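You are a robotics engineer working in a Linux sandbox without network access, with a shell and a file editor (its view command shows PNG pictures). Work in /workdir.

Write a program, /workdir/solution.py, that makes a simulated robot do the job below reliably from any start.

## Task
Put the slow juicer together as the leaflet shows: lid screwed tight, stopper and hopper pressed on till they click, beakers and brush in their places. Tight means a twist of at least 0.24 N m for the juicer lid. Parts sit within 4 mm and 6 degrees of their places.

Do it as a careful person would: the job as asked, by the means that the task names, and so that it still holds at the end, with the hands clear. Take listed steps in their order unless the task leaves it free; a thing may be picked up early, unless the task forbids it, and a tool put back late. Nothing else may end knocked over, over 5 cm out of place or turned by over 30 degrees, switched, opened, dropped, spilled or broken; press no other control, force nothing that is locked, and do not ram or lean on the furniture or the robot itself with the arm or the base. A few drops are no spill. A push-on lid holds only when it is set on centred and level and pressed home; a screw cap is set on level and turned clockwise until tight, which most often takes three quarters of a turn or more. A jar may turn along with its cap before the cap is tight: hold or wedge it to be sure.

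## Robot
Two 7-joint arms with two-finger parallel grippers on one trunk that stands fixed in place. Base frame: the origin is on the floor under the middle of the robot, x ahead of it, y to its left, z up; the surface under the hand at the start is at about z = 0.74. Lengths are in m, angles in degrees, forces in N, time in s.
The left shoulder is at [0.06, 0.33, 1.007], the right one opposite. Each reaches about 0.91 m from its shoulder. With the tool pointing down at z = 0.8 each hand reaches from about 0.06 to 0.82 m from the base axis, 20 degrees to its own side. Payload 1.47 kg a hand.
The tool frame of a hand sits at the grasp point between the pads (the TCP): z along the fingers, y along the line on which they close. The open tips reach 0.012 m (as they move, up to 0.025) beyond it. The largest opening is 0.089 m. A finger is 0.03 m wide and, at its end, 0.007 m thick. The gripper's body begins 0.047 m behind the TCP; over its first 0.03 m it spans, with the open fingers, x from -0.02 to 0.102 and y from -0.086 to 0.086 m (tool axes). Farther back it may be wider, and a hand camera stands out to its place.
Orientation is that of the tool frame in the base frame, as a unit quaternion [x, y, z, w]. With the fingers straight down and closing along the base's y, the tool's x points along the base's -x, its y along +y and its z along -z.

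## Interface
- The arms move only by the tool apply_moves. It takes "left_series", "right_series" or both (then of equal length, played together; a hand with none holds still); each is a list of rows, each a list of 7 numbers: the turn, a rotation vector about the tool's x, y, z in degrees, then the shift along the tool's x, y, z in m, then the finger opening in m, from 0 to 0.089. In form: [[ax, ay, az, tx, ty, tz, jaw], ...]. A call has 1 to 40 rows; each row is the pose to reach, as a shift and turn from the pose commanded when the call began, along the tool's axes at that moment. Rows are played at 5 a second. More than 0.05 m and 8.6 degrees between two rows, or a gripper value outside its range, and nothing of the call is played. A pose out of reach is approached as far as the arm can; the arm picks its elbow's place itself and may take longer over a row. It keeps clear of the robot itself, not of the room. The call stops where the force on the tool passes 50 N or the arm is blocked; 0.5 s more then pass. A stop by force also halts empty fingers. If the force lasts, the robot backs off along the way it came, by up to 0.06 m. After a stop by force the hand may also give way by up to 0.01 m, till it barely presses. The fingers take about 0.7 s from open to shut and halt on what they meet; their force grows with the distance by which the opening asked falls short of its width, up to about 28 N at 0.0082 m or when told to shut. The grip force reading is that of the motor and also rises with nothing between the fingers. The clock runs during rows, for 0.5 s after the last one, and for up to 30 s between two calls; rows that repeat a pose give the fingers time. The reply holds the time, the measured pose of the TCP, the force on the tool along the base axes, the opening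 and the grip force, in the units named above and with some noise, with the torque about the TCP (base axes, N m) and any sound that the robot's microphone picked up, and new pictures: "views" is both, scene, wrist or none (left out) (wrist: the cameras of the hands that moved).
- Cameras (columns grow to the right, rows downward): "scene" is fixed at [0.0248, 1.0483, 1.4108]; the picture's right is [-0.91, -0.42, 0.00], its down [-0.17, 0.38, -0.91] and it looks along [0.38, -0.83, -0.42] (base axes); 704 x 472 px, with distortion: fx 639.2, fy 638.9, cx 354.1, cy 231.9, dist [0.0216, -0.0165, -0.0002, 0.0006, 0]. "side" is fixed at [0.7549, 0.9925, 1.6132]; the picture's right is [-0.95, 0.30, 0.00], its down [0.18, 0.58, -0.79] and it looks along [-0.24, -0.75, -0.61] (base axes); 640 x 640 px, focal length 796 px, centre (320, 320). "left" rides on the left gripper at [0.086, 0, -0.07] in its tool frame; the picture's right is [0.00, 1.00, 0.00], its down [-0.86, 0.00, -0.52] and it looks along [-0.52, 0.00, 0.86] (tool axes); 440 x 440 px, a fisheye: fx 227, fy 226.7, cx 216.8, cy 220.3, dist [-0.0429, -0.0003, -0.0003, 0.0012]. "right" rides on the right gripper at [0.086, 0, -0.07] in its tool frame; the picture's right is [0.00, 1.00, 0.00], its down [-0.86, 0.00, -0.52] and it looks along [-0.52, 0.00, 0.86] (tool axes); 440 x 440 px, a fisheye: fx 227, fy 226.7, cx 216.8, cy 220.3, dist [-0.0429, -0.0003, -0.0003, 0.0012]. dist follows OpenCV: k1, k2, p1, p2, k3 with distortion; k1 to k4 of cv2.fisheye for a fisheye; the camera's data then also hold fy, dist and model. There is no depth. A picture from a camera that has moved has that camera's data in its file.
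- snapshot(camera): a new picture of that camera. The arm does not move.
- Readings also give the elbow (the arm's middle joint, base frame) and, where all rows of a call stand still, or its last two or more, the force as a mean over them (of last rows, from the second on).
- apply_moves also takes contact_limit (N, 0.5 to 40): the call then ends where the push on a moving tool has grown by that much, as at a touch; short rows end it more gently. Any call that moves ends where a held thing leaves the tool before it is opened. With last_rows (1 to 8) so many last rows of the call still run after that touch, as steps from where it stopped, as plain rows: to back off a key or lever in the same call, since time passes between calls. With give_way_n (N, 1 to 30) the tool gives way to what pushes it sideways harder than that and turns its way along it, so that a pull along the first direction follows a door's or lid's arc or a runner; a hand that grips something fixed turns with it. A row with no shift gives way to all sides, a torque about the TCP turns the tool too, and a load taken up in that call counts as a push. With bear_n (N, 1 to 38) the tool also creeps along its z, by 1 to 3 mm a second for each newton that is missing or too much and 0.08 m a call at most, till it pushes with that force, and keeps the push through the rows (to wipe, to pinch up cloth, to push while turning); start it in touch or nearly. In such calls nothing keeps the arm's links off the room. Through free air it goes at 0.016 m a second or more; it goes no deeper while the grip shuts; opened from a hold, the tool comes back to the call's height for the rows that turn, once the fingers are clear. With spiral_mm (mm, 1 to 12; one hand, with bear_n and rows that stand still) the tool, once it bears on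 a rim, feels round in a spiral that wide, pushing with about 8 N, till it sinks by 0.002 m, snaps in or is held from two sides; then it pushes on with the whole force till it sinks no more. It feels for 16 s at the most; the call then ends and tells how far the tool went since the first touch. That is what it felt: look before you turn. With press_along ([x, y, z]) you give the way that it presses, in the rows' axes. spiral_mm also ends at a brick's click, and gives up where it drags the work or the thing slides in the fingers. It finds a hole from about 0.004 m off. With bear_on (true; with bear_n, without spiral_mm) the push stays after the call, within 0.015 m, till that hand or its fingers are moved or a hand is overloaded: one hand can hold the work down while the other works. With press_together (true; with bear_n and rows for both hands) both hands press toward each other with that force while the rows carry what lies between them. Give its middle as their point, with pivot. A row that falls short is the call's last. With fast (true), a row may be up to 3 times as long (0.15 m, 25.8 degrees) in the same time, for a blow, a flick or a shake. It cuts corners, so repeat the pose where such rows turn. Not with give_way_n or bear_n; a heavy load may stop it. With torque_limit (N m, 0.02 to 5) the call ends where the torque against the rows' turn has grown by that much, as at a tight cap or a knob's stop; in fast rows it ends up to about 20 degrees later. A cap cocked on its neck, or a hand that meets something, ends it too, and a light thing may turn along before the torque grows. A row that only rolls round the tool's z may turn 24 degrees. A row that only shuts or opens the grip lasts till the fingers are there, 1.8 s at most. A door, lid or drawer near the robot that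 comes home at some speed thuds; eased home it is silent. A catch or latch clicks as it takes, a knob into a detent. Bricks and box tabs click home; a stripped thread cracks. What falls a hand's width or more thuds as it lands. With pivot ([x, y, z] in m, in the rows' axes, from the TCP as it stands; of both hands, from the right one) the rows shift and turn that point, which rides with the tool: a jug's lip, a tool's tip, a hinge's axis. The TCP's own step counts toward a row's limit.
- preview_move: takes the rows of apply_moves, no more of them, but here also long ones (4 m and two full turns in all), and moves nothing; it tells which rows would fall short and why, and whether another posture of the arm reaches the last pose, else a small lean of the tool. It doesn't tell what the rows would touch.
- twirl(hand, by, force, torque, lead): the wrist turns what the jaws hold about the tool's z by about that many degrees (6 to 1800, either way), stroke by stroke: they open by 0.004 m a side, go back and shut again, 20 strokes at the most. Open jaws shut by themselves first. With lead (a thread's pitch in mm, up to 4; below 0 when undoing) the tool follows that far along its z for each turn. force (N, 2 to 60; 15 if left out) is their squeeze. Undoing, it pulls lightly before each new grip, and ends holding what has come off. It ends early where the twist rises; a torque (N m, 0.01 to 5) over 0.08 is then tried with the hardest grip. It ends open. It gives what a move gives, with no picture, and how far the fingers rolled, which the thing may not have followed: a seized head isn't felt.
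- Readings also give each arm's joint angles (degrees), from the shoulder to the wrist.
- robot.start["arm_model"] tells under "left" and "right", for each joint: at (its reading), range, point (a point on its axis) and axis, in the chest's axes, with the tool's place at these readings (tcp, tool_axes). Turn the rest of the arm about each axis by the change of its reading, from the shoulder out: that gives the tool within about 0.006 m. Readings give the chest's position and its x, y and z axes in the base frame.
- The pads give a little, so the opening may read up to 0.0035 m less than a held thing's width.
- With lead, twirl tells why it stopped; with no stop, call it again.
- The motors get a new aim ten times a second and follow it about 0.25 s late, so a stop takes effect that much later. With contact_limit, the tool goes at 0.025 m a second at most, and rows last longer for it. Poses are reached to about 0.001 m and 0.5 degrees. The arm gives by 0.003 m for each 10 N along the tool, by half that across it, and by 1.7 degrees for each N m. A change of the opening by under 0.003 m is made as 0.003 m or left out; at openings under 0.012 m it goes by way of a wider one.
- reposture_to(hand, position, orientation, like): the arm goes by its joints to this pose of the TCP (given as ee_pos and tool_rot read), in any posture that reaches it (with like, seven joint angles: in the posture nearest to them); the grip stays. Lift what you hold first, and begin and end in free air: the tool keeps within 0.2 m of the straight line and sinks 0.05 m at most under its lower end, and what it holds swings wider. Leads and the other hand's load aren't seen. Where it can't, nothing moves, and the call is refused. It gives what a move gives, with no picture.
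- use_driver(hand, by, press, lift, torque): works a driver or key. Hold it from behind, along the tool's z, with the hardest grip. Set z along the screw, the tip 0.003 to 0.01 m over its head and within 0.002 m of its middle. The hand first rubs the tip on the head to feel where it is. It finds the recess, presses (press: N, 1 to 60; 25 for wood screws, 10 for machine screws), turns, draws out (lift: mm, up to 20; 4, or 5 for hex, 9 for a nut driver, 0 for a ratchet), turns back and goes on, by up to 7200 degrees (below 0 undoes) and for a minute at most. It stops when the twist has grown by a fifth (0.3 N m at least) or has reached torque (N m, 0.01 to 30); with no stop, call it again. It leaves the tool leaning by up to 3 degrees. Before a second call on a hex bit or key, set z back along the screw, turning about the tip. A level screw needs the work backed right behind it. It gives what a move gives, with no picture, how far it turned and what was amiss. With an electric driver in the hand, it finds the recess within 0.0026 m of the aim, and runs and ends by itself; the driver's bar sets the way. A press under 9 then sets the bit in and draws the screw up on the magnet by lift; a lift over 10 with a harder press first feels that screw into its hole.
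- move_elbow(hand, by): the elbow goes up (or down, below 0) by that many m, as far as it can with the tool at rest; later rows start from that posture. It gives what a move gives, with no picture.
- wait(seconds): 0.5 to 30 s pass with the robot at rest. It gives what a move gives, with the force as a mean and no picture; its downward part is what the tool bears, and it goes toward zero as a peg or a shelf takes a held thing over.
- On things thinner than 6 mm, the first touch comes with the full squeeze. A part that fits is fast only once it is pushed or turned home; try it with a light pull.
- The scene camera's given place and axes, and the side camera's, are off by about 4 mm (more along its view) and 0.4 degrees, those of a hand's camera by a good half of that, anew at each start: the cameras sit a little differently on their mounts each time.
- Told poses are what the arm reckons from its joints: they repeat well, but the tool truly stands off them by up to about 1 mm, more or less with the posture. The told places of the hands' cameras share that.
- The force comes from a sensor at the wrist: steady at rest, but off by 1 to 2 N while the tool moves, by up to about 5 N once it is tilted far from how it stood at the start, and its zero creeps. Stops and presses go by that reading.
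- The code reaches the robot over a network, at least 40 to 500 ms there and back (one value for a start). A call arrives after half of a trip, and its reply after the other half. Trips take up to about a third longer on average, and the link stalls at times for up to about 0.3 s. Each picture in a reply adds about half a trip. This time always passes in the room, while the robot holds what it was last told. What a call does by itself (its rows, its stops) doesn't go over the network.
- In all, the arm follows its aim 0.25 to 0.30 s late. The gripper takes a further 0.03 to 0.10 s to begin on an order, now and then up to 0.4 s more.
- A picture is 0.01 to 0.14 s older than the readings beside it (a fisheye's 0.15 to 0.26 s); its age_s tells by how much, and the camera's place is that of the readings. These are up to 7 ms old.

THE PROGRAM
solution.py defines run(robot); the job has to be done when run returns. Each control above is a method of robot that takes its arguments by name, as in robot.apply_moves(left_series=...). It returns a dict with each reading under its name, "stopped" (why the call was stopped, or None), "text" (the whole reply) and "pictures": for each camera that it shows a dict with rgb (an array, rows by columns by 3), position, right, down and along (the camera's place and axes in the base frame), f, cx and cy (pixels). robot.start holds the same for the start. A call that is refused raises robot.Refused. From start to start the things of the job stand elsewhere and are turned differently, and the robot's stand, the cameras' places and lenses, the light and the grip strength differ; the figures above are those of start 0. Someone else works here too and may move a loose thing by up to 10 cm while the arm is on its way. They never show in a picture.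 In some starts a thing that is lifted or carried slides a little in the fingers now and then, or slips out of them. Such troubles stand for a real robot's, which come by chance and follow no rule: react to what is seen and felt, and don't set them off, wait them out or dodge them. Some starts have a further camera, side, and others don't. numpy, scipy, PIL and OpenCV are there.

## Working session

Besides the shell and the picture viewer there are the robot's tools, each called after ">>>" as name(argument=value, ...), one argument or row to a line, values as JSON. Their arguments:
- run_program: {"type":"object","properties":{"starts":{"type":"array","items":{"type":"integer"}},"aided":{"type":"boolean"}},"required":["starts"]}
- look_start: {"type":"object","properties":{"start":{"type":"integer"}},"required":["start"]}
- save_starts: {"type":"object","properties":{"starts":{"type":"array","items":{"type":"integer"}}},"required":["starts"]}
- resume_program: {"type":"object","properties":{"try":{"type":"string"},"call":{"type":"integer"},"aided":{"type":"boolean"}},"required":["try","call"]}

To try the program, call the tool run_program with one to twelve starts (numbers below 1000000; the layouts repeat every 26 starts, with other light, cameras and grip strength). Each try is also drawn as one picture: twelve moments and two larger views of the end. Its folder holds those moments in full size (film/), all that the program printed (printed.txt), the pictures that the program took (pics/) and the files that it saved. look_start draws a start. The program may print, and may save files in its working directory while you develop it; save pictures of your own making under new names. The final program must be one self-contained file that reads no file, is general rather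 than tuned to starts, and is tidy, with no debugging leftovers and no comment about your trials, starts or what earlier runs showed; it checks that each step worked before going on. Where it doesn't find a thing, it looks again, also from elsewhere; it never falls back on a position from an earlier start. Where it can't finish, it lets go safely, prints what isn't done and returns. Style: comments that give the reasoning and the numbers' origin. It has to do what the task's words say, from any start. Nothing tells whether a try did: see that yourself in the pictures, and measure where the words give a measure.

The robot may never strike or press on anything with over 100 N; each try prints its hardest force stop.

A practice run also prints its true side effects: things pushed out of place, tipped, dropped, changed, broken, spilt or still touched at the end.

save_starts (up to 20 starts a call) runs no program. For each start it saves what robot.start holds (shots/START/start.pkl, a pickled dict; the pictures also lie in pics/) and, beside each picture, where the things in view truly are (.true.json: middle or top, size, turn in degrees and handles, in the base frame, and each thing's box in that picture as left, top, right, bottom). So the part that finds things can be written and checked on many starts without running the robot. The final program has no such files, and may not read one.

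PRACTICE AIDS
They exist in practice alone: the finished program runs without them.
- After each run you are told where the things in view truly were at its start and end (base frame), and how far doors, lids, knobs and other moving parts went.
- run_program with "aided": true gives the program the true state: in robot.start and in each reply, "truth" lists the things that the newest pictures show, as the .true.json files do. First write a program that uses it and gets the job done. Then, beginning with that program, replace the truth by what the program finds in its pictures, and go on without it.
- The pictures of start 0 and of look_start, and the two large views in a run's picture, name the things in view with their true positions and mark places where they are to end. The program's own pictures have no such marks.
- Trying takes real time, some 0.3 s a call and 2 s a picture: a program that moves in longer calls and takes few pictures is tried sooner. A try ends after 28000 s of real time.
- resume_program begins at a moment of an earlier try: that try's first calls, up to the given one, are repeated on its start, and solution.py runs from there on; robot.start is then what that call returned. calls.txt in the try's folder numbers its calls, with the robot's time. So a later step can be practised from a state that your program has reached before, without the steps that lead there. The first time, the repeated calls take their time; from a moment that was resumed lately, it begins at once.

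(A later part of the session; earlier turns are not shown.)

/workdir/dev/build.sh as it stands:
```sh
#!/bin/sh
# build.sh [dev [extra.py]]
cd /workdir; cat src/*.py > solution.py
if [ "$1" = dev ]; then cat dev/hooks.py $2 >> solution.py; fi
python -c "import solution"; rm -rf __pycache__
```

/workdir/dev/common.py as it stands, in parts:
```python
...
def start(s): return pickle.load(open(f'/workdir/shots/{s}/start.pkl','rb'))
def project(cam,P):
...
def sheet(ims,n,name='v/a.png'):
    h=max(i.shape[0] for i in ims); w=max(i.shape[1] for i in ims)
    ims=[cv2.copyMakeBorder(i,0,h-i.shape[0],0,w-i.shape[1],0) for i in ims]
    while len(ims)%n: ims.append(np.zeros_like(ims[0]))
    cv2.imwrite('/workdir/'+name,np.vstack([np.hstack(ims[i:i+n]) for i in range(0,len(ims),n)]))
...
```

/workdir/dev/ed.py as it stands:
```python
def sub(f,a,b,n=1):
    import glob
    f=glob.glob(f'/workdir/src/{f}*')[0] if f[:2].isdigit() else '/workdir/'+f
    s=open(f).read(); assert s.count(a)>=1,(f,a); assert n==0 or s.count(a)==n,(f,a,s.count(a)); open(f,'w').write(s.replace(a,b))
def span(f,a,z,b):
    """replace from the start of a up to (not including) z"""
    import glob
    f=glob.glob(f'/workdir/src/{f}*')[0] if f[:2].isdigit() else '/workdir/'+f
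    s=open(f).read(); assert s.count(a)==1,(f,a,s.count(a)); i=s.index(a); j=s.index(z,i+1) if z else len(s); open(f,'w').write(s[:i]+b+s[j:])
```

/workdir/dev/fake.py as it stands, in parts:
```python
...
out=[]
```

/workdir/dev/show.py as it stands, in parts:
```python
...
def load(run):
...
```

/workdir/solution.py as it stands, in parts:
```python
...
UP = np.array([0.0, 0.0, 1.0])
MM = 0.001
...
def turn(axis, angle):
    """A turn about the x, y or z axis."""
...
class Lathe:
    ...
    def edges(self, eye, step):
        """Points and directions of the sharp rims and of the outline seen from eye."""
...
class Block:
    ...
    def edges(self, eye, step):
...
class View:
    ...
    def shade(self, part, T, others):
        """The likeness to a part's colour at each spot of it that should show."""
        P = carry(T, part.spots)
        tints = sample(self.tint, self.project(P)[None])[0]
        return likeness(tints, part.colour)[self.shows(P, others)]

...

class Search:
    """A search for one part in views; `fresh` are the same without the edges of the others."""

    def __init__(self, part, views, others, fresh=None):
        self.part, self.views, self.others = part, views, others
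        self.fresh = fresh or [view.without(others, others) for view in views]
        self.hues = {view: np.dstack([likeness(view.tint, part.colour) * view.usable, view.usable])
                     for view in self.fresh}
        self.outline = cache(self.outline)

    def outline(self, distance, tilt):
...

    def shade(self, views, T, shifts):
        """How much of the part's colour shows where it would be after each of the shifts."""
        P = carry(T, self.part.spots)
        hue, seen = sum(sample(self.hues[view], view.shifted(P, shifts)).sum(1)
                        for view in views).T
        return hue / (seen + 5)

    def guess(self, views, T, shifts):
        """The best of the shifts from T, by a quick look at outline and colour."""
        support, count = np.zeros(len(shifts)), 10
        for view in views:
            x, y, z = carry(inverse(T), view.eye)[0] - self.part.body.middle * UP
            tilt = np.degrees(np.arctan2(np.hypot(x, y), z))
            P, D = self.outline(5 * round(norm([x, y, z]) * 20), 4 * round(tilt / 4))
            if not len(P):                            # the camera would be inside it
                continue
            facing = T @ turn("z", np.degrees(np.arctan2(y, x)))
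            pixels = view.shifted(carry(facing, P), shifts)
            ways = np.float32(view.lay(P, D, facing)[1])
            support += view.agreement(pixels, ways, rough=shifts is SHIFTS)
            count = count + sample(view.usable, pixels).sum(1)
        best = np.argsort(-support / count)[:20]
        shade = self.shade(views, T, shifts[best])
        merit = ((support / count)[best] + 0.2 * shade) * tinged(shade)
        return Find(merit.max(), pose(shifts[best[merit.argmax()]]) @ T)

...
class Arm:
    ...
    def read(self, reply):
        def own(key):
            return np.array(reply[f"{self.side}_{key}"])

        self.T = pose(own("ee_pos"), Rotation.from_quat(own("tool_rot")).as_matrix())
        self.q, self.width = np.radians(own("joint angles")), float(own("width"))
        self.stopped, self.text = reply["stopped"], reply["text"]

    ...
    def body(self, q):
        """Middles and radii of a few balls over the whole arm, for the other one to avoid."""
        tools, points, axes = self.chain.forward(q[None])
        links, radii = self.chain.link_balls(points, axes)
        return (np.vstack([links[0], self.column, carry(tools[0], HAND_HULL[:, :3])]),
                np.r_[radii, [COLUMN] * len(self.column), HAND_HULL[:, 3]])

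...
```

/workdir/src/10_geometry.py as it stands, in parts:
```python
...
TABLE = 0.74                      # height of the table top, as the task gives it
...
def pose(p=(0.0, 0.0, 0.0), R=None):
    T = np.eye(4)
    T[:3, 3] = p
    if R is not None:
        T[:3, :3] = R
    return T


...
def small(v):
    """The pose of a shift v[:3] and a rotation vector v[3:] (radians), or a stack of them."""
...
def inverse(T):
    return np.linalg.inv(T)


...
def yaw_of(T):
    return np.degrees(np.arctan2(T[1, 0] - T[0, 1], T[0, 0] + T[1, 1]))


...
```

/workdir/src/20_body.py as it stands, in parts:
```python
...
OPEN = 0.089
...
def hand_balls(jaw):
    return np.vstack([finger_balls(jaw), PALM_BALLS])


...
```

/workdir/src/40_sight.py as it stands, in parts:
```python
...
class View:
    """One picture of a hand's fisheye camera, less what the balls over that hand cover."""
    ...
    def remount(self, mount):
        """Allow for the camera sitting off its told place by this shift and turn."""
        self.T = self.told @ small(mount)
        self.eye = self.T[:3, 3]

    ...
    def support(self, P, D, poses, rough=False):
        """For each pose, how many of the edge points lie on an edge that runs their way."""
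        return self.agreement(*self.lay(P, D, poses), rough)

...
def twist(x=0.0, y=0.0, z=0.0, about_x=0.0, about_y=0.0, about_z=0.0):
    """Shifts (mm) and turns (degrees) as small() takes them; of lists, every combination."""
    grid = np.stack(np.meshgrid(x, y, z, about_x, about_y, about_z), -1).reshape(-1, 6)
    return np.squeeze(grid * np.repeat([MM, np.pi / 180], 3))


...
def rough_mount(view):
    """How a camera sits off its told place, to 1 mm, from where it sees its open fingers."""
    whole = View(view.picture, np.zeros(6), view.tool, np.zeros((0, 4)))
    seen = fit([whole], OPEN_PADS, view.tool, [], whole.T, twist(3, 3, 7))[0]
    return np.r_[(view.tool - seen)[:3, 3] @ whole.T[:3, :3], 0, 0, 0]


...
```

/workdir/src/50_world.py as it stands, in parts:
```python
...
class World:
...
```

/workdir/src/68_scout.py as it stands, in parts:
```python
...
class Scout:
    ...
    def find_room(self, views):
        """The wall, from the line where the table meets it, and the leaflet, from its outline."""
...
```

```bash
cd /workdir && export OMP_NUM_THREADS=1 && python dev/bt2.py 050; for s in 320 306 327; do echo "== $s"; ls runs/049_start$s; tail -3 runs/049_start$s/printed.txt 2>/dev/null| cut -c1-200; done; grep -E "Setback|survey cleaning|Trace" runs/050_*/printed.txt | cut -c1-170; tail -4 runs/050_start333/printed.txt | cut -c1-200
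```

```text
50.332 33 l -  1.7mm   1° | F  1.7mm   1° | F  1.7mm   1° | F  1.7mm   1°
50.332 43 r -  4.2mm   1° | F  4.2mm   1° | F  0.8mm   1° | F  0.8mm   1°
50.332 52 l -  1.6mm   0° | F  1.6mm   0° | F  1.6mm   0° | F  1.6mm   0°
50.332 59 l -  5.2mm   1° | F  5.3mm   1° | F  5.2mm   1° | F  5.3mm   1°
50.335 31 r -  0.8mm   0° | F  0.8mm   0° | F  0.8mm   0° | F  0.8mm   0°
50.335 38 r -  3.0mm   0° | F  0.3mm   0° | F  0.3mm   0° | F  0.3mm   0°
50.335 48 l -  1.4mm   0° | F  1.3mm   0° | F  1.3mm   0° | F  1.3mm   0°
50.335 55 l -  0.4mm   1° | F  0.3mm   1° | F  0.3mm   1° | F  0.4mm   1°
50.346 32 l -  0.8mm   1° | F  0.8mm   1° | F  0.8mm   1° | F  0.8mm   1°
50.346 42 r -  1.7mm   0° | F  1.7mm   0° | F  1.7mm   0° | F  1.7mm   0°
50.346 51 l -  1.2mm   0° | F  1.2mm   0° | F  1.2mm   0° | F  1.2mm   0°
50.346 58 l -  0.2mm   1° | F  0.1mm   1° | F  0.2mm   1° | F  0.1mm   1°
0 bad of 48
== 320
pics
printed.txt
solution.py
  search <genexpr> food pusher c=[ 842.3 -294.9  788. ] yaw=-0.1 tilt=0.0 | err=[-4.7  0.1  0. ] tyaw=93.0 ttilt=0 merit=1.41
  search <genexpr> food pusher c=[ 842.4 -294.9  788. ] yaw=0.1 tilt=0.0 | err=[-4.6  0.1  0. ] tyaw=93.0 ttilt=0 merit=1.41
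  search <genexpr> foam sieve c=[371.   38.3 753.5] yaw=-1.6 tilt=0.0 | err=[-1.   1.3  0.5] tyaw=46.0 ttilt=0 merit=1.86
== 306
pics
printed.txt
solution.py
  search <genexpr> juice beaker c=[754.   24.1 775. ] yaw=1.0 tilt=0.0 | err=[-0.  -0.9  0. ] tyaw=-143.0 ttilt=0 merit=1.85
  search <genexpr> food pusher c=[ 740.7 -280.1  788. ] yaw=-2.5 tilt=0.0 | err=[-1.3 -0.1  0. ] tyaw=167.0 ttilt=0 merit=1.47
  search <genexpr> foam sieve c=[432.4 191.9 753.5] yaw=-2.5 tilt=0.0 | err=[ 0.4 -0.1  0.5] tyaw=122.0 ttilt=0 merit=1.81
== 327
pics
printed.txt
solution.py
  survey juice beaker s=0.75 n=698 c=[376.9 -35.1 775. ] yaw=2.0 tilt=0.0 | err=[-0.1 -0.1  0. ] tyaw=-137.0 ttilt=0
  survey food pusher s=0.66 n=366 c=[ 689.4 -288.   788. ] yaw=-2.8 tilt=0.0 | err=[-0.6 -1.   0. ] tyaw=-107.0 ttilt=0
  survey foam sieve s=0.83 n=595 c=[416.7  75.4 753.5] yaw=-1.3 tilt=0.0 | err=[-0.3  1.4  0.5] tyaw=-112.0 ttilt=0
runs/050_start332/printed.txt:  survey cleaning brush s=0.71 n=699 c=[466.3 -74.3 747.8] yaw=100.1 tilt=90.0 | err=[-0.7 -0.3 -0.2] tyaw=13.0 ttilt=90
runs/050_start333/printed.txt:  survey cleaning brush s=0.72 n=706 c=[467.2 -55.9 747.8] yaw=92.4 tilt=90.0 | err=[-0.8 -0.9 -0.2] tyaw=6.0 ttilt=90
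runs/050_start335/printed.txt:  survey cleaning brush s=0.74 n=682 c=[454.9 -93.1 747.8] yaw=95.0 tilt=90.0 | err=[-0.1 -0.1 -0.2] tyaw=8.0 ttilt=90
runs/050_start346/printed.txt:  survey cleaning brush s=0.72 n=658 c=[437.5 -75.5 747.8] yaw=66.8 tilt=90.0 | err=[-0.5  0.5 -0.2] tyaw=-20.0 ttilt=90
    #29 t=89.5 repos r p=[ 299.7 -330.  1046.7] F=[-0.3, 0.0, 0.2] M=[-0.01, -0.04, 0.0] w=88.9 q=[-10, -49, 6, 142, 5, 86, -6] {} 
Not done: juice beaker, pulp beaker, foam sieve, juicing bowl, spout stopper, wiper frame, strainer cone, auger, juicer lid, juicer hopper, food pusher, cleaning brush
cpu 42.18368875
                                                                                                                                                                                                        
```

```bash
cd /workdir && (dmesg 2>/dev/null | grep -iE "oom|killed process" | tail -8); cat dev/hooks.py | head -60 | cut -c1-200
```

```text
# ===== DEV HOOKS =====
import pickle, sys, time, traceback
np.set_printoptions(precision=1, suppress=True, linewidth=200)
TRUE_NAME = {'base': 'juicer base'}
ALL = {p.name: p for p in (BASE,) + STEPS}
LOG = []
STATE = {'truth': None, 'n': 0, 'pic': 0, 't': 0, 'job': None}
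OFFS = {'juicing bowl': (-0.0015, 0.0095), 'cleaning brush': (0, 0.0035), 'auger': (0.0005, 0.00085)}
def true_of(part, truth=None):
    for t in (truth or STATE['truth'] or []):
        if t['name'] == TRUE_NAME.get(part.name, part.name): return t
def centre_of(part, T):
    return carry(T, np.array([*OFFS.get(part.name, (0, 0)), part.solid.height / 2]))[0]
def true_pose(part, t):
    T = turn('z', t['yaw'])
    if part is BRUSH and t['tilt'] > 45: T = T @ turn('x', -90) @ turn('z', 90)
    T[:3, 3] = t['centre'] - centre_of(part, T)
    return T
def descr(part, T):
    c = centre_of(part, T); t = true_of(part)
    s = f"c={c*1e3} yaw={yaw_of(T):.1f} tilt={tilt_of(T):.1f}"
    if t: s += f" | err={(c-t['centre'])*1e3} tyaw={t['yaw']} ttilt={t['tilt']}"
    return s
class Spy:
    def __init__(s, r): s.r = r; s.start = r.start; s.Refused = r.Refused
    def __getattr__(s, name):
        def call(**kw):
            try: rep = getattr(s.r, name)(**kw); STATE['n'] += 1
            except s.Refused as e:
                print('REFUSED', name, e, {k: np.round(v, 3).tolist() if isinstance(v, list) else v for k, v in kw.items()}); raise
            STATE['t'] = rep.get('time', STATE['t'])
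            if name == 'snapshot':
                STATE['truth'] = rep.get('truth'); return rep
            side = kw.get('hand') or ('left' if 'left_series' in kw else 'right' if 'right_series' in kw else STATE.get('side', 'left')); STATE['side'] = side
            extra = [l for l in rep['text'].split('\n') if l and not l.startswith(('time', 'left_', 'right_', 'chest', 'pictures')) and 'joints allow' not in l]
            opts = {k: (len(v) if k.endswith('series') else v) for k, v in kw.items() if k not in ('hand', 'position', 'orientation', 'like', 'press_along', 'seconds')}
            print(f"    #{STATE['n']} t={rep['time']:.1f} {name[:5]} {side[0]} p={np.array(rep[side+'_ee_pos'])*1e3} F={rep[side+'_wrist_force']} M={rep[side+'_torque']} w={rep[side+'_width']*1e3:.1f}
            return rep
        return call
def wrap_method(cls, name, after):
    f = getattr(cls, name)
    def g(self, *a, **k):
        t = time.process_time(); r = f(self, *a, **k); after(self, r, time.process_time() - t, *a); return r
    setattr(cls, name, g)
def _look(arm, view, dt, *a):
    w = arm.world
    LOG.append(dict(n=STATE['n'], side=arm.side, tool=arm.T, jaw=arm.width, mount=arm.mount, truth=STATE['truth'], at={p.name: T for p, T in w.at.items()},
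                    held=arm.held and arm.held.name, hold=arm.hold, fitted=[p.name for p in w.fitted], fastened=[p.name for p in w.fastened], grip=arm.held and arm.held.grips.index(arm.grip), lost={p.
                    mounts={a.side: a.mount for a in (arm, arm.other)}, jaws={a.side: a.jaw for a in (arm, arm.other)}, cam={k: v for k, v in view.picture.items() if k != 'rgb'}))
def brief(p, r): return f"{p.name} s={r.score:.2f} n={r.count} {'' if r.sure else 'UNSURE '}{descr(p, r.T)}"
def wrap_fn(name, after):
    f = globals()[name]
    def g(*a, **k):
        r = f(*a, **k); after(r, sys._getframe(1 + (sys._getframe(1).f_code.co_name == 'measure')).f_code.co_name, *a); return r
    globals()[name] = g
def install():
    attempt = Job.attempt
    def traced(job, action, *a):
```

```bash
cd /workdir && export OMP_NUM_THREADS=1 && cat > /tmp/e.py <<'EOF'
exec(open('/workdir/dev/ed.py').read())
span('45','''        self.outline = cache(self.outline)
''','''    def shade(self, views, T, shifts):''','''
''')
sub('45','''class Search:
''','''@cache
def outline(body, distance, tilt):
    """Some 60 points of a body's edges, seen from so many cm and degrees off its axis."""
    P, D = body.edges(body.middle * UP + turn("y", tilt)[:3, 2] * distance / 100, 3 * MM)
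    return P[::len(P) // 70 + 1].copy(), D[::len(P) // 70 + 1].copy()


class Search:
''')
sub('45','self.outline(5 * round','outline(self.part.body, 5 * round')
EOF
python /tmp/e.py; python dev/mem.py | tail -4; grep -n "@cache" -A1 src/*.py | grep def; dev/build.sh; python dev/lint.py | head; awk 'length>100' solution.py | wc -l; md5sum solution.py; wc -l solution.py; sed -n 1,40p solution.py
```

```text
foam sieve                     peak 249 MB  now 213 MB
cleaning brush                 peak 249 MB  now 250 MB
spout stopper                  peak 249 MB  now 212 MB
calib                          peak 249 MB  now 182 MB
src/45_search.py-135-def outline(body, distance, tilt):
src/60_arm.py-207-        def clear(a, b):
src/65_plans.py-111-        def access(k, rise):
src/65_plans.py-115-        def move(a, b):
once: ['__missing__']
unused edges eye
unused skin step
unused distance P
unused edges step
unused resting tilt
unused finger_balls y
unused finger_balls z
unused __init__ lean
unused fingertips point
0
7ccea62bd96270c444f8e60699f0a90b  solution.py
2437 solution.py
"""Put the slow juicer together with two arms.

The leaflet's order: white beaker on JUICE, green beaker on PULP, sieve on the white beaker, bowl
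on the base, stopper on its spout (click), wiper, strainer, auger, lid (screwed tight), hopper
(click), pusher, and the brush upright in its socket.

Nothing is assumed about where the parts lie. The hands' cameras survey the table, and each part
is found by matching the edges of its shape to the pictures. Grips, postures and ways are then
chosen by the room that they leave. A part is measured again just before it is taken, once more in
the fingers over its seat, and a last time after it is let go. Whatever goes wrong is a Setback:
the program looks for what has slipped or been moved, and takes up the first step that is not done.

Costs weigh choices against each other: about 1 for a slight drawback, infinite for impossible.
"""

import re
from collections import Counter, namedtuple
from copy import copy
from functools import cache
from itertools import islice, product

import cv2
import numpy as np
from scipy.sparse.csgraph import dijkstra
from scipy.spatial import KDTree
from scipy.spatial.transform import Rotation

TABLE = 0.74                      # height of the table top, as the task gives it
UP = np.array([0.0, 0.0, 1.0])
MM = 0.001


# ---------------------------------------------------------------------------
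# Poses: 4 x 4 matrices in metres; angles are degrees unless a name says not
# ---------------------------------------------------------------------------

def pose(p=(0.0, 0.0, 0.0), R=None):
    T = np.eye(4)
    T[:3, 3] = p
    if R is not None:
```

```bash
cd /workdir && cp solution.py /workdir/dev/final_051.txt
```

```text
(no output)
```

>>> run_program(
  starts=[400,401,402,403,404,405],
)

```text
start 400: the program ran to its end; ended at 889 s after 366 calls; force stops 0; side effects: none; picture: runs/051_start400/film.png
truly, at the start (base frame, m): juicer base middle [0.59, -0.03, 0.815], turned -90.0 degrees; juice beaker middle [0.341, 0.014, 0.775], turned 2.0 degrees; pulp beaker middle [0.418, -0.15, 0.775], turned 176.0 degrees; foam sieve middle [0.419, 0.314, 0.753], turned -41.0 degrees; juicing bowl middle [0.57, 0.249, 0.771], turned -170.0 degrees; wiper frame middle [0.662, -0.252, 0.77], turned -140.0 degrees; strainer cone middle [0.43, -0.262, 0.775], turned -124.0 degrees; auger middle [0.733, 0.094, 0.782], turned -46.0 degrees; food pusher middle [0.718, -0.382, 0.788], turned -125.0 degrees; cleaning brush middle [0.442, -0.01, 0.748], turned -7.0 degrees; spout stopper middle [0.755, -0.02, 0.751], turned 53.0 degrees; juicer lid middle [0.613, -0.407, 0.787], turned -91.0 degrees; juicer hopper middle [0.738, 0.325, 0.761], turned 172.0 degrees; feeder flower middle [0.485, 0.415, 0.746], turned -44.0 degrees; bee guard middle [0.555, 0.415, 0.748], turned 90.0 degrees; feeder flower middle [0.485, 0.485, 0.746], turned -67.0 degrees
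truly, at the end (base frame, m): juicer base middle [0.59, -0.03, 0.815], turned -90.0 degrees; juice beaker middle [0.59, 0.065, 0.787], turned -15.0 degrees; pulp beaker middle [0.591, -0.126, 0.787], turned -167.0 degrees; foam sieve middle [0.59, 0.065, 0.817], turned -69.0 degrees; juicing bowl middle [0.601, -0.028, 0.876], turned -90.0 degrees; wiper frame middle [0.591, -0.03, 0.888], turned -179.0 degrees; strainer cone middle [0.59, -0.03, 0.893], turned -109.0 degrees; auger middle [0.592, -0.03, 0.903], turned -44.0 degrees; food pusher middle [0.591, -0.03, 0.998], turned -122.0 degrees; cleaning brush middle [0.533, -0.086, 0.808], turned -91.0 degrees; spout stopper middle [0.591, 0.044, 0.878], turned 99.0 degrees; juicer lid middle [0.591, -0.03, 0.944], turned 116.0 degrees; juicer hopper middle [0.591, -0.03, 0.999], turned 173.0 degrees; feeder flower middle [0.485, 0.415, 0.746], turned -44.0 degrees; feeder flower middle [0.485, 0.485, 0.746], turned -67.0 degrees; bee guard middle [0.555, 0.415, 0.748], turned 90.0 degrees
Setback: the foam sieve is not where it was
The juicer is put together.

start 401: the program ran to its end; ended at 761 s after 340 calls; force stops 0; side effects: none; picture: runs/051_start401/film.png
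truly, at the start (base frame, m): juicer base middle [0.576, -0.012, 0.815], turned -91.0 degrees; juice beaker middle [0.355, 0.077, 0.775], turned 124.0 degrees; pulp beaker middle [0.329, -0.124, 0.775], turned -164.0 degrees; foam sieve middle [0.429, 0.278, 0.753], turned -67.0 degrees; juicing bowl middle [0.654, 0.284, 0.771], turned -96.0 degrees; wiper frame middle [0.302, -0.326, 0.77], turned 5.0 degrees; strainer cone middle [0.59, -0.278, 0.775], turned -77.0 degrees; auger middle [0.712, -0.169, 0.782], turned -74.0 degrees; food pusher middle [0.733, -0.283, 0.788], turned -140.0 degrees; cleaning brush middle [0.431, -0.085, 0.748], turned 27.0 degrees; spout stopper middle [0.693, 0.13, 0.751], turned 177.0 degrees; juicer lid middle [0.651, -0.411, 0.787], turned 83.0 degrees; juicer hopper middle [0.726, 0.022, 0.761], turned 84.0 degrees
truly, at the end (base frame, m): juicer base middle [0.576, -0.012, 0.815], turned -91.0 degrees; juice beaker middle [0.578, 0.084, 0.787], turned 102.0 degrees; pulp beaker middle [0.575, -0.107, 0.787], turned -164.0 degrees; foam sieve middle [0.578, 0.084, 0.817], turned -85.0 degrees; juicing bowl middle [0.587, -0.011, 0.876], turned -90.0 degrees; wiper frame middle [0.576, -0.012, 0.888], turned 4.0 degrees; strainer cone middle [0.575, -0.012, 0.893], turned -77.0 degrees; auger middle [0.577, -0.013, 0.903], turned -65.0 degrees; food pusher middle [0.577, -0.012, 0.998], turned -140.0 degrees; cleaning brush middle [0.518, -0.068, 0.808], turned -92.0 degrees; spout stopper middle [0.577, 0.062, 0.878], turned 164.0 degrees; juicer lid middle [0.577, -0.012, 0.944], turned -69.0 degrees; juicer hopper middle [0.577, -0.012, 0.999], turned 86.0 degrees; feeder flower middle [0.485, 0.415, 0.746], turned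 -44.0 degrees; feeder flower middle [0.485, 0.485, 0.746], turned -67.0 degrees; bee guard middle [0.555, 0.415, 0.748], turned 90.0 degrees
The juicer is put together.

start 402: the program ran to its end; ended at 771 s after 341 calls; force stops 0; side effects: none; picture: runs/051_start402/film.png
truly, at the start (base frame, m): juicer base middle [0.598, -0.028, 0.815], turned -86.0 degrees; juice beaker middle [0.393, 0.088, 0.775], turned -106.0 degrees; pulp beaker middle [0.426, -0.201, 0.775], turned -98.0 degrees; foam sieve middle [0.498, 0.3, 0.753], turned 113.0 degrees; juicing bowl middle [0.628, 0.262, 0.771], turned -92.0 degrees; wiper frame middle [0.446, -0.386, 0.77], turned -75.0 degrees; strainer cone middle [0.631, -0.255, 0.775], turned -85.0 degrees; auger middle [0.758, -0.119, 0.782], turned -103.0 degrees; food pusher middle [0.752, -0.258, 0.788], turned -9.0 degrees; cleaning brush middle [0.462, -0.026, 0.748], turned 2.0 degrees; spout stopper middle [0.818, 0.27, 0.751], turned -97.0 degrees; juicer lid middle [0.682, -0.408, 0.787], turned -145.0 degrees; juicer hopper middle [0.76, 0.185, 0.761], turned 90.0 degrees; feeder flower middle [0.485, 0.415, 0.746], turned -44.0 degrees; bee guard middle [0.555, 0.415, 0.748], turned 90.0 degrees; bee guard middle [0.625, 0.415, 0.748], turned 90.0 degrees
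truly, at the end (base frame, m): juicer base middle [0.599, -0.028, 0.815], turned -86.0 degrees; juice beaker middle [0.593, 0.068, 0.787], turned -119.0 degrees; pulp beaker middle [0.605, -0.124, 0.787], turned -78.0 degrees; foam sieve middle [0.593, 0.068, 0.817], turned 89.0 degrees; juicing bowl middle [0.609, -0.026, 0.876], turned -85.0 degrees; wiper frame middle [0.599, -0.028, 0.888], turned 6.0 degrees; strainer cone middle [0.598, -0.029, 0.893], turned -77.0 degrees; auger middle [0.599, -0.03, 0.903], turned -100.0 degrees; food pusher middle [0.6, -0.028, 0.998], turned -4.0 degrees; cleaning brush middle [0.545, -0.088, 0.808], turned -87.0 degrees; spout stopper middle [0.594, 0.045, 0.878], turned -165.0 degrees; juicer lid middle [0.6, -0.029, 0.944], turned 68.0 degrees; juicer hopper middle [0.6, -0.029, 0.999], turned 93.0 degrees; feeder flower middle [0.485, 0.415, 0.746], turned -44.0 degrees; feeder flower middle [0.485, 0.485, 0.746], turned -67.0 degrees; bee guard middle [0.555, 0.415, 0.748], turned 90.0 degrees
The juicer is put together.

start 403: the program ran to its end; ended at 941 s after 403 calls; force stops 0; side effects: none; picture: runs/051_start403/film.png
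truly, at the start (base frame, m): juicer base middle [0.59, -0.13, 0.815], turned -90.0 degrees; juice beaker middle [0.43, 0.051, 0.775], turned -161.0 degrees; pulp beaker middle [0.348, -0.305, 0.775], turned -138.0 degrees; foam sieve middle [0.305, 0.115, 0.753], turned -53.0 degrees; juicing bowl middle [0.579, 0.2, 0.771], turned 4.0 degrees; wiper frame middle [0.467, -0.437, 0.77], turned 162.0 degrees; strainer cone middle [0.745, -0.127, 0.775], turned 166.0 degrees; auger middle [0.828, -0.418, 0.782], turned -172.0 degrees; food pusher middle [0.732, -0.251, 0.788], turned 70.0 degrees; cleaning brush middle [0.437, -0.211, 0.748], turned 1.0 degrees; spout stopper middle [0.482, -0.244, 0.751], turned 38.0 degrees; juicer lid middle [0.661, -0.375, 0.787], turned 8.0 degrees; juicer hopper middle [0.748, 0.097, 0.761], turned 94.0 degrees; feeder flower middle [0.485, 0.315, 0.746], turned -44.0 degrees; bee guard middle [0.555, 0.315, 0.748], turned 90.0 degrees; feeder flower middle [0.485, 0.385, 0.746], turned -67.0 degrees
truly, at the end (base frame, m): juicer base middle [0.59, -0.13, 0.815], turned -90.0 degrees; juice beaker middle [0.591, -0.035, 0.787], turned -178.0 degrees; pulp beaker middle [0.591, -0.226, 0.787], turned -135.0 degrees; foam sieve middle [0.591, -0.034, 0.817], turned -84.0 degrees; juicing bowl middle [0.6, -0.129, 0.876], turned -89.0 degrees; wiper frame middle [0.591, -0.131, 0.888], turned -180.0 degrees; strainer cone middle [0.591, -0.131, 0.893], turned -1.0 degrees; auger middle [0.589, -0.131, 0.903], turned -171.0 degrees; food pusher middle [0.591, -0.13, 0.998], turned 70.0 degrees; cleaning brush middle [0.534, -0.186, 0.808], turned -91.0 degrees; spout stopper middle [0.59, -0.057, 0.878], turned 113.0 degrees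; juicer lid middle [0.591, -0.131, 0.944], turned -177.0 degrees; juicer hopper middle [0.591, -0.131, 0.999], turned 96.0 degrees; feeder flower middle [0.485, 0.315, 0.746], turned -44.0 degrees; feeder flower middle [0.485, 0.385, 0.746], turned -67.0 degrees; feeder flower middle [0.485, 0.455, 0.746], turned -90.0 degrees
Setback: the strainer cone slipped out of the fingers
Setback: the strainer cone had to be drawn clear
The juicer is put together.

start 404: the program ran to its end; ended at 968 s after 412 calls; force stops 0; side effects: none; picture: runs/051_start404/film.png
truly, at the start (base frame, m): juicer base middle [0.576, -0.127, 0.815], turned -89.0 degrees; juice beaker middle [0.754, -0.065, 0.775], turned -137.0 degrees; pulp beaker middle [0.421, -0.441, 0.775], turned 164.0 degrees; foam sieve middle [0.335, 0.077, 0.753], turned 117.0 degrees; juicing bowl middle [0.596, 0.16, 0.771], turned 89.0 degrees; wiper frame middle [0.333, -0.323, 0.77], turned -102.0 degrees; strainer cone middle [0.712, -0.336, 0.775], turned -73.0 degrees; auger middle [0.767, -0.233, 0.782], turned 177.0 degrees; food pusher middle [0.505, -0.353, 0.788], turned -96.0 degrees; cleaning brush middle [0.446, -0.186, 0.748], turned 10.0 degrees; spout stopper middle [0.429, -0.068, 0.751], turned -173.0 degrees; juicer lid middle [0.755, -0.466, 0.787], turned -1.0 degrees; juicer hopper middle [0.75, 0.107, 0.761], turned 102.0 degrees; feeder flower middle [0.485, 0.315, 0.746], turned -44.0 degrees; bee guard middle [0.555, 0.315, 0.748], turned 90.0 degrees; bee guard middle [0.625, 0.315, 0.748], turned 90.0 degrees
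truly, at the end (base frame, m): juicer base middle [0.576, -0.127, 0.815], turned -89.0 degrees; juice beaker middle [0.576, -0.03, 0.787], turned -177.0 degrees; pulp beaker middle [0.578, -0.224, 0.787], turned 0.0 degrees; foam sieve middle [0.575, -0.03, 0.817], turned 91.0 degrees; juicing bowl middle [0.587, -0.125, 0.876], turned -88.0 degrees; wiper frame middle [0.577, -0.127, 0.888], turned -90.0 degrees; strainer cone middle [0.577, -0.128, 0.893], turned -73.0 degrees; auger middle [0.576, -0.127, 0.903], turned 175.0 degrees; food pusher middle [0.505, -0.353, 0.788], turned -96.0 degrees; cleaning brush middle [0.446, -0.186, 0.748], turned 10.0 degrees; spout stopper middle [0.576, -0.053, 0.878], turned -157.0 degrees; juicer lid middle [0.755, -0.466, 0.787], turned -1.0 degrees; juicer hopper middle [0.75, 0.107, 0.761], turned 102.0 degrees; feeder flower middle [0.485, 0.315, 0.746], turned -44.0 degrees; feeder flower middle [0.485, 0.385, 0.746], turned -67.0 degrees; feeder flower middle [0.485, 0.455, 0.746], turned -90.0 degrees
Setback: the fingers met something
Setback: the juice beaker is not where it was
Setback: no hand can get at the juicer lid
Setback: no hand can get at the juicer lid
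Setback: no hand can get at the juicer lid
Setback: no hand can get at the juicer lid
Setback: no hand can get at the juicer lid
Setback: no hand can get at the juicer lid
Setback: no hand can get at the juicer lid
Setback: no hand can get at the juicer lid
Setback: no hand can get at the juicer lid
Setback: no hand can get at the juicer lid
Setback: no hand can get at the juicer lid
Setback: no hand can get at the juicer lid
Not done: juicer lid, juicer hopper, food pusher, cleaning brush

start 405: the program ran to its end; ended at 862 s after 358 calls; force stops 0; side effects: none; picture: runs/051_start405/film.png
truly, at the start (base frame, m): juicer base middle [0.589, -0.082, 0.815], turned -91.0 degrees; juice beaker middle [0.377, -0.035, 0.775], turned -137.0 degrees; pulp beaker middle [0.433, -0.192, 0.775], turned -23.0 degrees; foam sieve middle [0.417, 0.074, 0.753], turned -112.0 degrees; juicing bowl middle [0.609, 0.192, 0.771], turned -78.0 degrees; wiper frame middle [0.294, -0.195, 0.77], turned -17.0 degrees; strainer cone middle [0.555, -0.344, 0.775], turned 88.0 degrees; auger middle [0.476, -0.463, 0.782], turned 179.0 degrees; food pusher middle [0.689, -0.288, 0.788], turned -107.0 degrees; cleaning brush middle [0.464, -0.057, 0.748], turned -6.0 degrees; spout stopper middle [0.704, -0.129, 0.751], turned -98.0 degrees; juicer lid middle [0.736, -0.436, 0.787], turned 10.0 degrees; juicer hopper middle [0.742, 0.012, 0.761], turned 164.0 degrees
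truly, at the end (base frame, m): juicer base middle [0.589, -0.082, 0.815], turned -91.0 degrees; juice beaker middle [0.591, 0.013, 0.787], turned -106.0 degrees; pulp beaker middle [0.587, -0.178, 0.787], turned -44.0 degrees; foam sieve middle [0.59, 0.012, 0.817], turned -117.0 degrees; juicing bowl middle [0.6, -0.081, 0.876], turned -91.0 degrees; wiper frame middle [0.591, -0.082, 0.888], turned 0.0 degrees; strainer cone middle [0.59, -0.083, 0.893], turned 93.0 degrees; auger middle [0.589, -0.084, 0.903], turned -151.0 degrees; food pusher middle [0.591, -0.082, 0.998], turned -111.0 degrees; cleaning brush middle [0.531, -0.137, 0.808], turned -92.0 degrees; spout stopper middle [0.592, -0.008, 0.878], turned -111.0 degrees; juicer lid middle [0.591, -0.082, 0.944], turned -169.0 degrees; juicer hopper middle [0.591, -0.082, 0.999], turned 164.0 degrees; feeder flower middle [0.485, 0.365, 0.746], turned -44.0 degrees; feeder flower middle [0.485, 0.435, 0.746], turned -67.0 degrees; bee guard middle [0.555, 0.365, 0.748], turned 90.0 degrees
Setback: the spout stopper is not where it was
The juicer is put together.
```

```bash
cd /workdir && export OMP_NUM_THREADS=1 && ls runs/051_start404 runs/051_start404/pics | head -30; head -30 runs/051_start404/calls.txt | cut -c1-220; cat dev/p1.py | head -40; cat dev/resume.py; cat runs/051_start404/pics/001*.json | head -40
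```

```text
runs/051_start404:
calls.txt
film
film.png
pics
printed.txt
solution.py

runs/051_start404/pics:
000_left.json
000_left.png
000_right.json
000_right.png
000_scene.json
000_scene.png
000_side.json
000_side.png
005_left.json
005_left.png
009_left.json
009_left.png
012_left.json
012_left.png
016_left.json
016_left.png
021_right.json
021_right.png
025_right.json
025_right.png
028_right.json
1 3.5 s reposture_to
2 6.0 s reposture_to
3 7.2 s wait
4 7.4 s snapshot
5 10.1 s reposture_to
6 11.3 s wait
7 11.5 s snapshot
8 14.3 s reposture_to
9 15.5 s wait
10 15.7 s snapshot
11 21.2 s reposture_to
12 22.4 s wait
13 22.5 s snapshot
14 26.0 s reposture_to
15 28.3 s reposture_to
16 29.5 s wait
17 29.7 s snapshot
18 32.4 s reposture_to
19 33.6 s wait
20 33.8 s snapshot
21 36.5 s reposture_to
22 37.7 s wait
23 37.9 s snapshot
24 43.4 s reposture_to
25 44.6 s wait
26 44.8 s snapshot
27 76.0 s apply_moves
28 77.7 s reposture_to
29 78.8 s wait
30 79.0 s snapshot
exec(open('/workdir/dev/fake.py').read()); blind()
for n in map(int,sys.argv[1:]) if len(sys.argv)>1 else range(26):
    r,j=make(n); out.clear(); t0=time.time()
    for p in STEPS:
        if p not in j.world.at: out.append(p.name[-4:]+':?'); j.world.at[p]=j.world.seat(p); j.world.fitted.add(p)
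        try: j.assemble(p); p is BRUSH and j.face_brush()
        except Setback as e:
            out.append(f'[{p.name}: {e}]')
            for a in j.arms: a.held=None
            j.world.at[p]=j.world.seat(p); j.world.fitted.add(p); j.world.lost={}
    print(n,' '.join(out),'byaw=%.0f'%yaw_of(inverse(j.world.seat(BRUSH))@j.world.at[BRUSH]),f'T={r.t:.0f} calls={r.calls} cpu={time.time()-t0:.0f}',flush=True)
# resume.py RUN.START CALL extra.py : dev build that goes on from the look with that call number; extra.py defines go_on(job, arm)
import sys,glob,pickle,base64,os
run,st=map(int,sys.argv[1].split('.')); L=pickle.load(open(f'/workdir/runs/{run:03d}_start{st}/log.pkl','rb'))
l=[l for l in L if l['n']==int(sys.argv[2])][0]; l.setdefault('fastened',[n for n in l['fitted'] if n[-3:] in ('per','lid')]); l.setdefault('grip',0)
st=pickle.load(open(f"/workdir/shots/{st if os.path.exists(f'/workdir/shots/{st}') else st%26}/start.pkl",'rb')); st={k:st[k] for k in ('arm_model','chest position','chest axes')}
os.system(f'/workdir/dev/build.sh dev {sys.argv[3]}')
open('/workdir/solution.py','a').write(f"\nRESUME = {base64.b64encode(pickle.dumps((l,st)))!r}\n")cat: 'runs/051_start404/pics/001*.json': No such file or directory
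```

```bash
cd /workdir && export OMP_NUM_THREADS=1 && cat runs/051_start404/pics/005_left.json | tr -d ' \n' | cut -c1-600; echo; cat dev/fake.py | cut -c1-220; sed -n 60,140p dev/hooks.py | cut -c1-220 | grep -n -i -E "wall|room"; grep -h -i "wall" runs/04[4-9]*/printed.txt runs/050*/printed.txt | cut -c1-120 | head -30
```

```text
{"position":[0.4208,0.0743,1.1002],"right":[-1.0,0.0003,-0.0026],"down":[-0.001,0.8576,0.5144],"along":[0.0023,0.5144,-0.8576],"f":227.0,"cx":216.8,"cy":220.3,"fy":226.7,"dist":[-0.0429,-0.0003,-0.0003,0.0012],"model":"fisheye","age_s":0.224}

# kinematic stand-in for the robot: tests the planner offline
import sys,glob; sys.path.insert(0,'/workdir/dev')
from common import truth,start,sheet,loadpics
for f in sorted(glob.glob('/workdir/src/*.py'))+['/workdir/dev/hooks.py']: exec(compile(open(f).read(),f,'exec'))
class Fake:
    class Refused(Exception): pass
    def __init__(s,n):
        s.start=start(n); s.K={k:Chain(s.start,k) for k in ('left','right')}; s.q={k:s.K[k].rest for k in s.K}; s.w={k:OPEN for k in s.K}; s.t=0; s.job=None; s.calls=0; s.width=0.02
    def T(s,k): return s.K[k].forward(s.q[k][None])[0][0]
    def rep(s):
        r=dict(stopped=None,text='',time=s.t); s.calls+=1
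        for k in s.K:
            T=s.T(k); r.update({k+'_ee_pos':T[:3,3],k+'_tool_rot':Rotation.from_matrix(T[:3,:3]).as_quat(),k+'_joint angles':np.degrees(s.q[k]),k+'_width':s.w[k],k+'_wrist_force':[0,0,0],k+'_torque':[0,0,0]})
        return r
    def wait(s,seconds): s.t+=seconds; return s.rep()
    def reposture_to(s,hand,position,orientation,like):
        s.t+=1.2+np.abs(np.radians(like)-s.q[hand]).max()/0.9; s.q[hand]=np.radians(like); return s.rep()
    def twirl(s,**kw): s.t+=15; return dict(s.rep(),text='rolled: 180 rose to the torque')
    def apply_moves(s,**kw):
        for k in s.K:
            if k+'_series' in kw:
                T=s.T(k)
                for row in kw[k+'_series']:
                    q,ok=s.K[k].solve(s.q[k][None],(T@small(np.r_[row[3:6],np.radians(row[:3])]))[None],rounds=9); s.q[k]=q[0]; s.t+=0.2
                    if not ok[0]: print('   !! short')
                    s.w[k]=max(row[6],s.width if row[6]==0 else 0)
        s.t+=0.5; return dict(s.rep(),stopped='touch' if kw.get('contact_limit')==3 else None,text='heard: snap' if kw.get('bear_n',0)>10 else '')
def make(n):
    r=Fake(n); j=Job(r); tr=truth(n)
    for p in ALL.values():
        t=true_of(p,tr)
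        if t:
            j.world.at[p]=T=true_pose(p,t)
            if p is not BRUSH: T[2,3]=TABLE
    y=[t for t in tr if t['name']=='juicer leaflet']
    y=y[0]['centre'][1] if y else {15:-.08,19:-.08,13:-.13,14:-.13,22:-.13}.get(n,-.03)
    j.world.leaflet=standing(0.815,y)@LEAFLET_LEAN; j.world.wall=y-0.47
    j.world.fitted.add(BASE)
    return r,j

class Seen:
    def __init__(s,views,part,T,*a): s.T=T; s.sure=s.shown=True; s.merit=1
def blind():
    Arm.look=lambda s:s.wait(); globals().update(sight_resting=Seen,sight_either=Seen,end_to_match=lambda v,p,T,o:T); Scout.review=lambda *a,**k:True
    def hunt(s,p):
        T=s.world.lost[p]; rest=min(p.rests,key=lambda r:abs(tilt_of(r)-tilt_of(T))); a=T[:3,2]
        if abs(tilt_of(rest)-tilt_of(T))>1: T=shift(*middle_of(p,T)[:2])@turn('z',np.degrees(np.arctan2(a[1],a[0])))@rest
        T=shift(z=TABLE-p.solid.lowest(T))@T
        if BASE.solid.distance(carry(inverse(s.world.at[BASE])@T,p.solid.points)).min()<-0.002: T=shift(z=0.01)@T
        s.world.move(p,T)
    Scout.hunt=hunt
    wrap_method(Planner,'rakes',lambda j,r,dt,*a: out.append(f'rake{np.isfinite(r[1]).sum()}@'+'%.2f,%.2f'%tuple(middle_of(a[0],j.world.at[a[0]])[:2])))
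    lift=Job.lift
    def f(j,p,o): j.robot.width=o.grip.width; out.append(f"{p.name.split()[0 if 'beaker' in p.name else -1][:3]}:{o.arm.side[0]}{180-tilt_of(o.grip.tools[o.index]):.0f}"+'*'*p.grips.index(o.grip)+f"/{o.cost:.0f}"); retur
    Job.lift=f
    wrap_method(Job,'turn_brush',lambda j,r,dt,g,t,a: r and out.append(f'turn{"H" if g is BRUSH_HEAD else ""}{a:.0f}'))
    wrap_method(Planner,'carriage',lambda j,r,dt,*a: r[1] is None and out.append('(joint)'))
out=[]
18:    wrap_method(Scout, 'find_room', lambda j, r, dt, *a: print(f"ROOM wall={j.world.wall:.3f} leaflet={j.world.leaflet[:2,3]*1e3} {yaw_of(j.world.leaflet):.1f}"))
21:    w = job.world; w.at = Poses({ALL[n]: T for n, T in l['at'].items()}); w.fitted = {ALL[n] for n in l['fitted']}; w.wall, w.leaflet = l['wall'], l['leaflet']
ROOM wall=-0.482 leaflet=[801.  -13.6] 0.3
ROOM wall=-0.482 leaflet=[820.8 -35. ] -0.1
ROOM wall=-0.482 leaflet=[815.5 -39.2] 0.2
ROOM wall=-0.482 leaflet=[819.2 -34. ] 0.0
ROOM wall=-0.482 leaflet=[801.9 -14.7] 0.1
ROOM wall=-0.482 leaflet=[820.7 -34.9] -0.1
ROOM wall=-0.480 leaflet=[821.3 -28.4] 0.3
ROOM wall=-0.480 leaflet=[819.  -25.6] 0.1
ROOM wall=-0.482 leaflet=[820.7 -25.7] 0.1
ROOM wall=-0.480 leaflet=[821.1 -37. ] 0.3
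ROOM wall=-0.480 leaflet=[819.9 -35.7] -0.2
ROOM wall=-0.482 leaflet=[819.9 -24.4] 0.2
ROOM wall=-0.480 leaflet=[812.7  -4.5] 0.6
ROOM wall=-0.482 leaflet=[801.  -13.5] 0.2
ROOM wall=-0.482 leaflet=[821.1 -33.1] -0.3
ROOM wall=-0.480 leaflet=[819.9 -36. ] -0.2
ROOM wall=-0.482 leaflet=[813.   -4.6] 0.6
ROOM wall=-0.482 leaflet=[821.  -32.9] -0.3
ROOM wall=-0.480 leaflet=[819.9 -35.7] -0.2
ROOM wall=-0.480 leaflet=[812.9  -4.3] 0.5
ROOM wall=-0.580 leaflet=[ 819.6 -135.9] -0.0
ROOM wall=-0.534 leaflet=[820.  -73.6] 0.3
ROOM wall=-0.482 leaflet=[818.6 -25.8] 0.1
ROOM wall=-0.482 leaflet=[819.8 -34.7] 0.2
ROOM wall=-0.482 leaflet=[809.8 -54.6] 1.8
ROOM wall=-0.482 leaflet=[820.4 -35.5] -0.1
ROOM wall=-0.484 leaflet=[819.7 -27.3] 0.1
ROOM wall=-0.482 leaflet=[820.1 -36.3] -0.0
ROOM wall=-0.484 leaflet=[813.8  -3.9] -0.0
```

```bash
cd /workdir && export OMP_NUM_THREADS=1 && cat > dev/fs.py <<'EOF'
# fs.py RUN START : the survey of a FINAL-build try, replayed from its first eight pictures
exec(open('/workdir/dev/fake.py').read())
import json
def tours_of(run,st):
    d=f'/workdir/runs/{int(run):03d}_start{st}'
    fs=[f for f in sorted(glob.glob(d+'/pics/*.png')) if f.endswith(('left.png','right.png')) and '/000_' not in f][:8]
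    s0=start(0); out={'left':[],'right':[]}
    for f in fs:
        side=f[:-4].split('_')[-1]; c=json.load(open(f[:-4]+'.json')); p0=s0['pictures'][side]
        cam=lambda c: pose(c['position'],Rotation.from_matrix(np.column_stack([c[k] for k in ('right','down','along')])).as_matrix())
        T0=pose(s0[side+'_ee_pos'],Rotation.from_quat(s0[side+'_tool_rot']).as_matrix())
        tool=cam(c)@inverse(cam(p0))@T0
        out[side].append(View(dict(c,rgb=cv2.imread(f)[...,::-1].copy()),np.zeros(6),tool,hand_balls(OPEN)))
    for t in out.values():
        m=np.median([rough_mount(v) for v in t],0); [v.remount(m) for v in t]
    return out
if sys.argv[0].endswith('fs.py'):
    t=tours_of(*sys.argv[1:3]); views=t['left']+t['right']; w=World(); sc=Scout(w,[],None); sc.find_room(views)
    print('wall',w.wall,'leaflet',w.leaflet[:2,3],yaw_of(w.leaflet))
    line = np.linspace((0.25, 0, TABLE), (0.8, 0, TABLE), 60); ys = np.arange(-0.8, -0.4, 0.002); along = np.tile([1.0, 0, 0], (len(line), 1))
    sup = sum(view.support(line, along, small(twist(y=ys / MM))) for view in views)
    print([(round(y,3),round(s)) for y,s in zip(ys,sup) if s>0.3*sup.max()])
    ims=[]
    for v in t['right']:
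        im=v.picture['rgb'][...,::-1].copy()
        for q in v.project(line+[0,w.wall,0]): cv2.circle(im,(int(q[0]),int(q[1])),1,(0,255,255),-1)
        ims.append(im[::-1,::-1].copy())
    sheet(ims,4)
EOF
python dev/fs.py 51 404
```

```text
wall -0.46999999999999975 leaflet [ 0.8 -0.1] -0.19423929210603974
[(np.float64(-0.652), 37), (np.float64(-0.65), 43), (np.float64(-0.648), 50), (np.float64(-0.646), 57), (np.float64(-0.644), 62), (np.float64(-0.642), 68), (np.float64(-0.64), 74), (np.float64(-0.638), 79), (np.float64(-0.636), 84), (np.float64(-0.634), 88), (np.float64(-0.632), 93), (np.float64(-0.63), 96), (np.float64(-0.628), 99), (np.float64(-0.626), 102), (np.float64(-0.624), 103), (np.float64(-0.622), 103), (np.float64(-0.62), 102), (np.float64(-0.618), 99), (np.float64(-0.616), 95), (np.float64(-0.614), 87), (np.float64(-0.612), 80), (np.float64(-0.61), 70), (np.float64(-0.608), 59), (np.float64(-0.606), 50), (np.float64(-0.604), 39), (np.float64(-0.596), 32), (np.float64(-0.594), 59), (np.float64(-0.592), 83), (np.float64(-0.59), 97), (np.float64(-0.588), 102), (np.float64(-0.586), 96), (np.float64(-0.584), 76), (np.float64(-0.582), 48), (np.float64(-0.528), 34), (np.float64(-0.526), 39), (np.float64(-0.524), 43), (np.float64(-0.522), 46), (np.float64(-0.52), 48), (np.float64(-0.518), 50), (np.float64(-0.516), 50), (np.float64(-0.514), 50), (np.float64(-0.512), 50), (np.float64(-0.51), 49), (np.float64(-0.508), 50), (np.float64(-0.506), 52), (np.float64(-0.504), 52), (np.float64(-0.502), 53), (np.float64(-0.5), 53), (np.float64(-0.498), 53), (np.float64(-0.496), 52), (np.float64(-0.494), 52), (np.float64(-0.492), 54), (np.float64(-0.49), 59), (np.float64(-0.488), 62), (np.float64(-0.486), 61), (np.float64(-0.484), 61), (np.float64(-0.482), 63), (np.float64(-0.48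), 63), (np.float64(-0.478), 62), (np.float64(-0.476), 63), (np.float64(-0.474), 62), (np.float64(-0.472), 63), (np.float64(-0.47), 62), (np.float64(-0.468), 58), (np.float64(-0.466), 57), (np.float64(-0.464), 56), (np.float64(-0.462), 51), (np.float64(-0.46), 45), (np.float64(-0.458), 41), (np.float64(-0.456), 38), (np.float64(-0.454), 33), (np.float64(-0.424), 31), (np.float64(-0.422), 36), (np.float64(-0.42), 38), (np.float64(-0.418), 43), (np.float64(-0.416), 42), (np.float64(-0.414), 43), (np.float64(-0.412), 48), (np.float64(-0.41), 50), (np.float64(-0.408), 45), (np.float64(-0.406), 38), (np.float64(-0.404), 36), (np.float64(-0.402), 36)]
```

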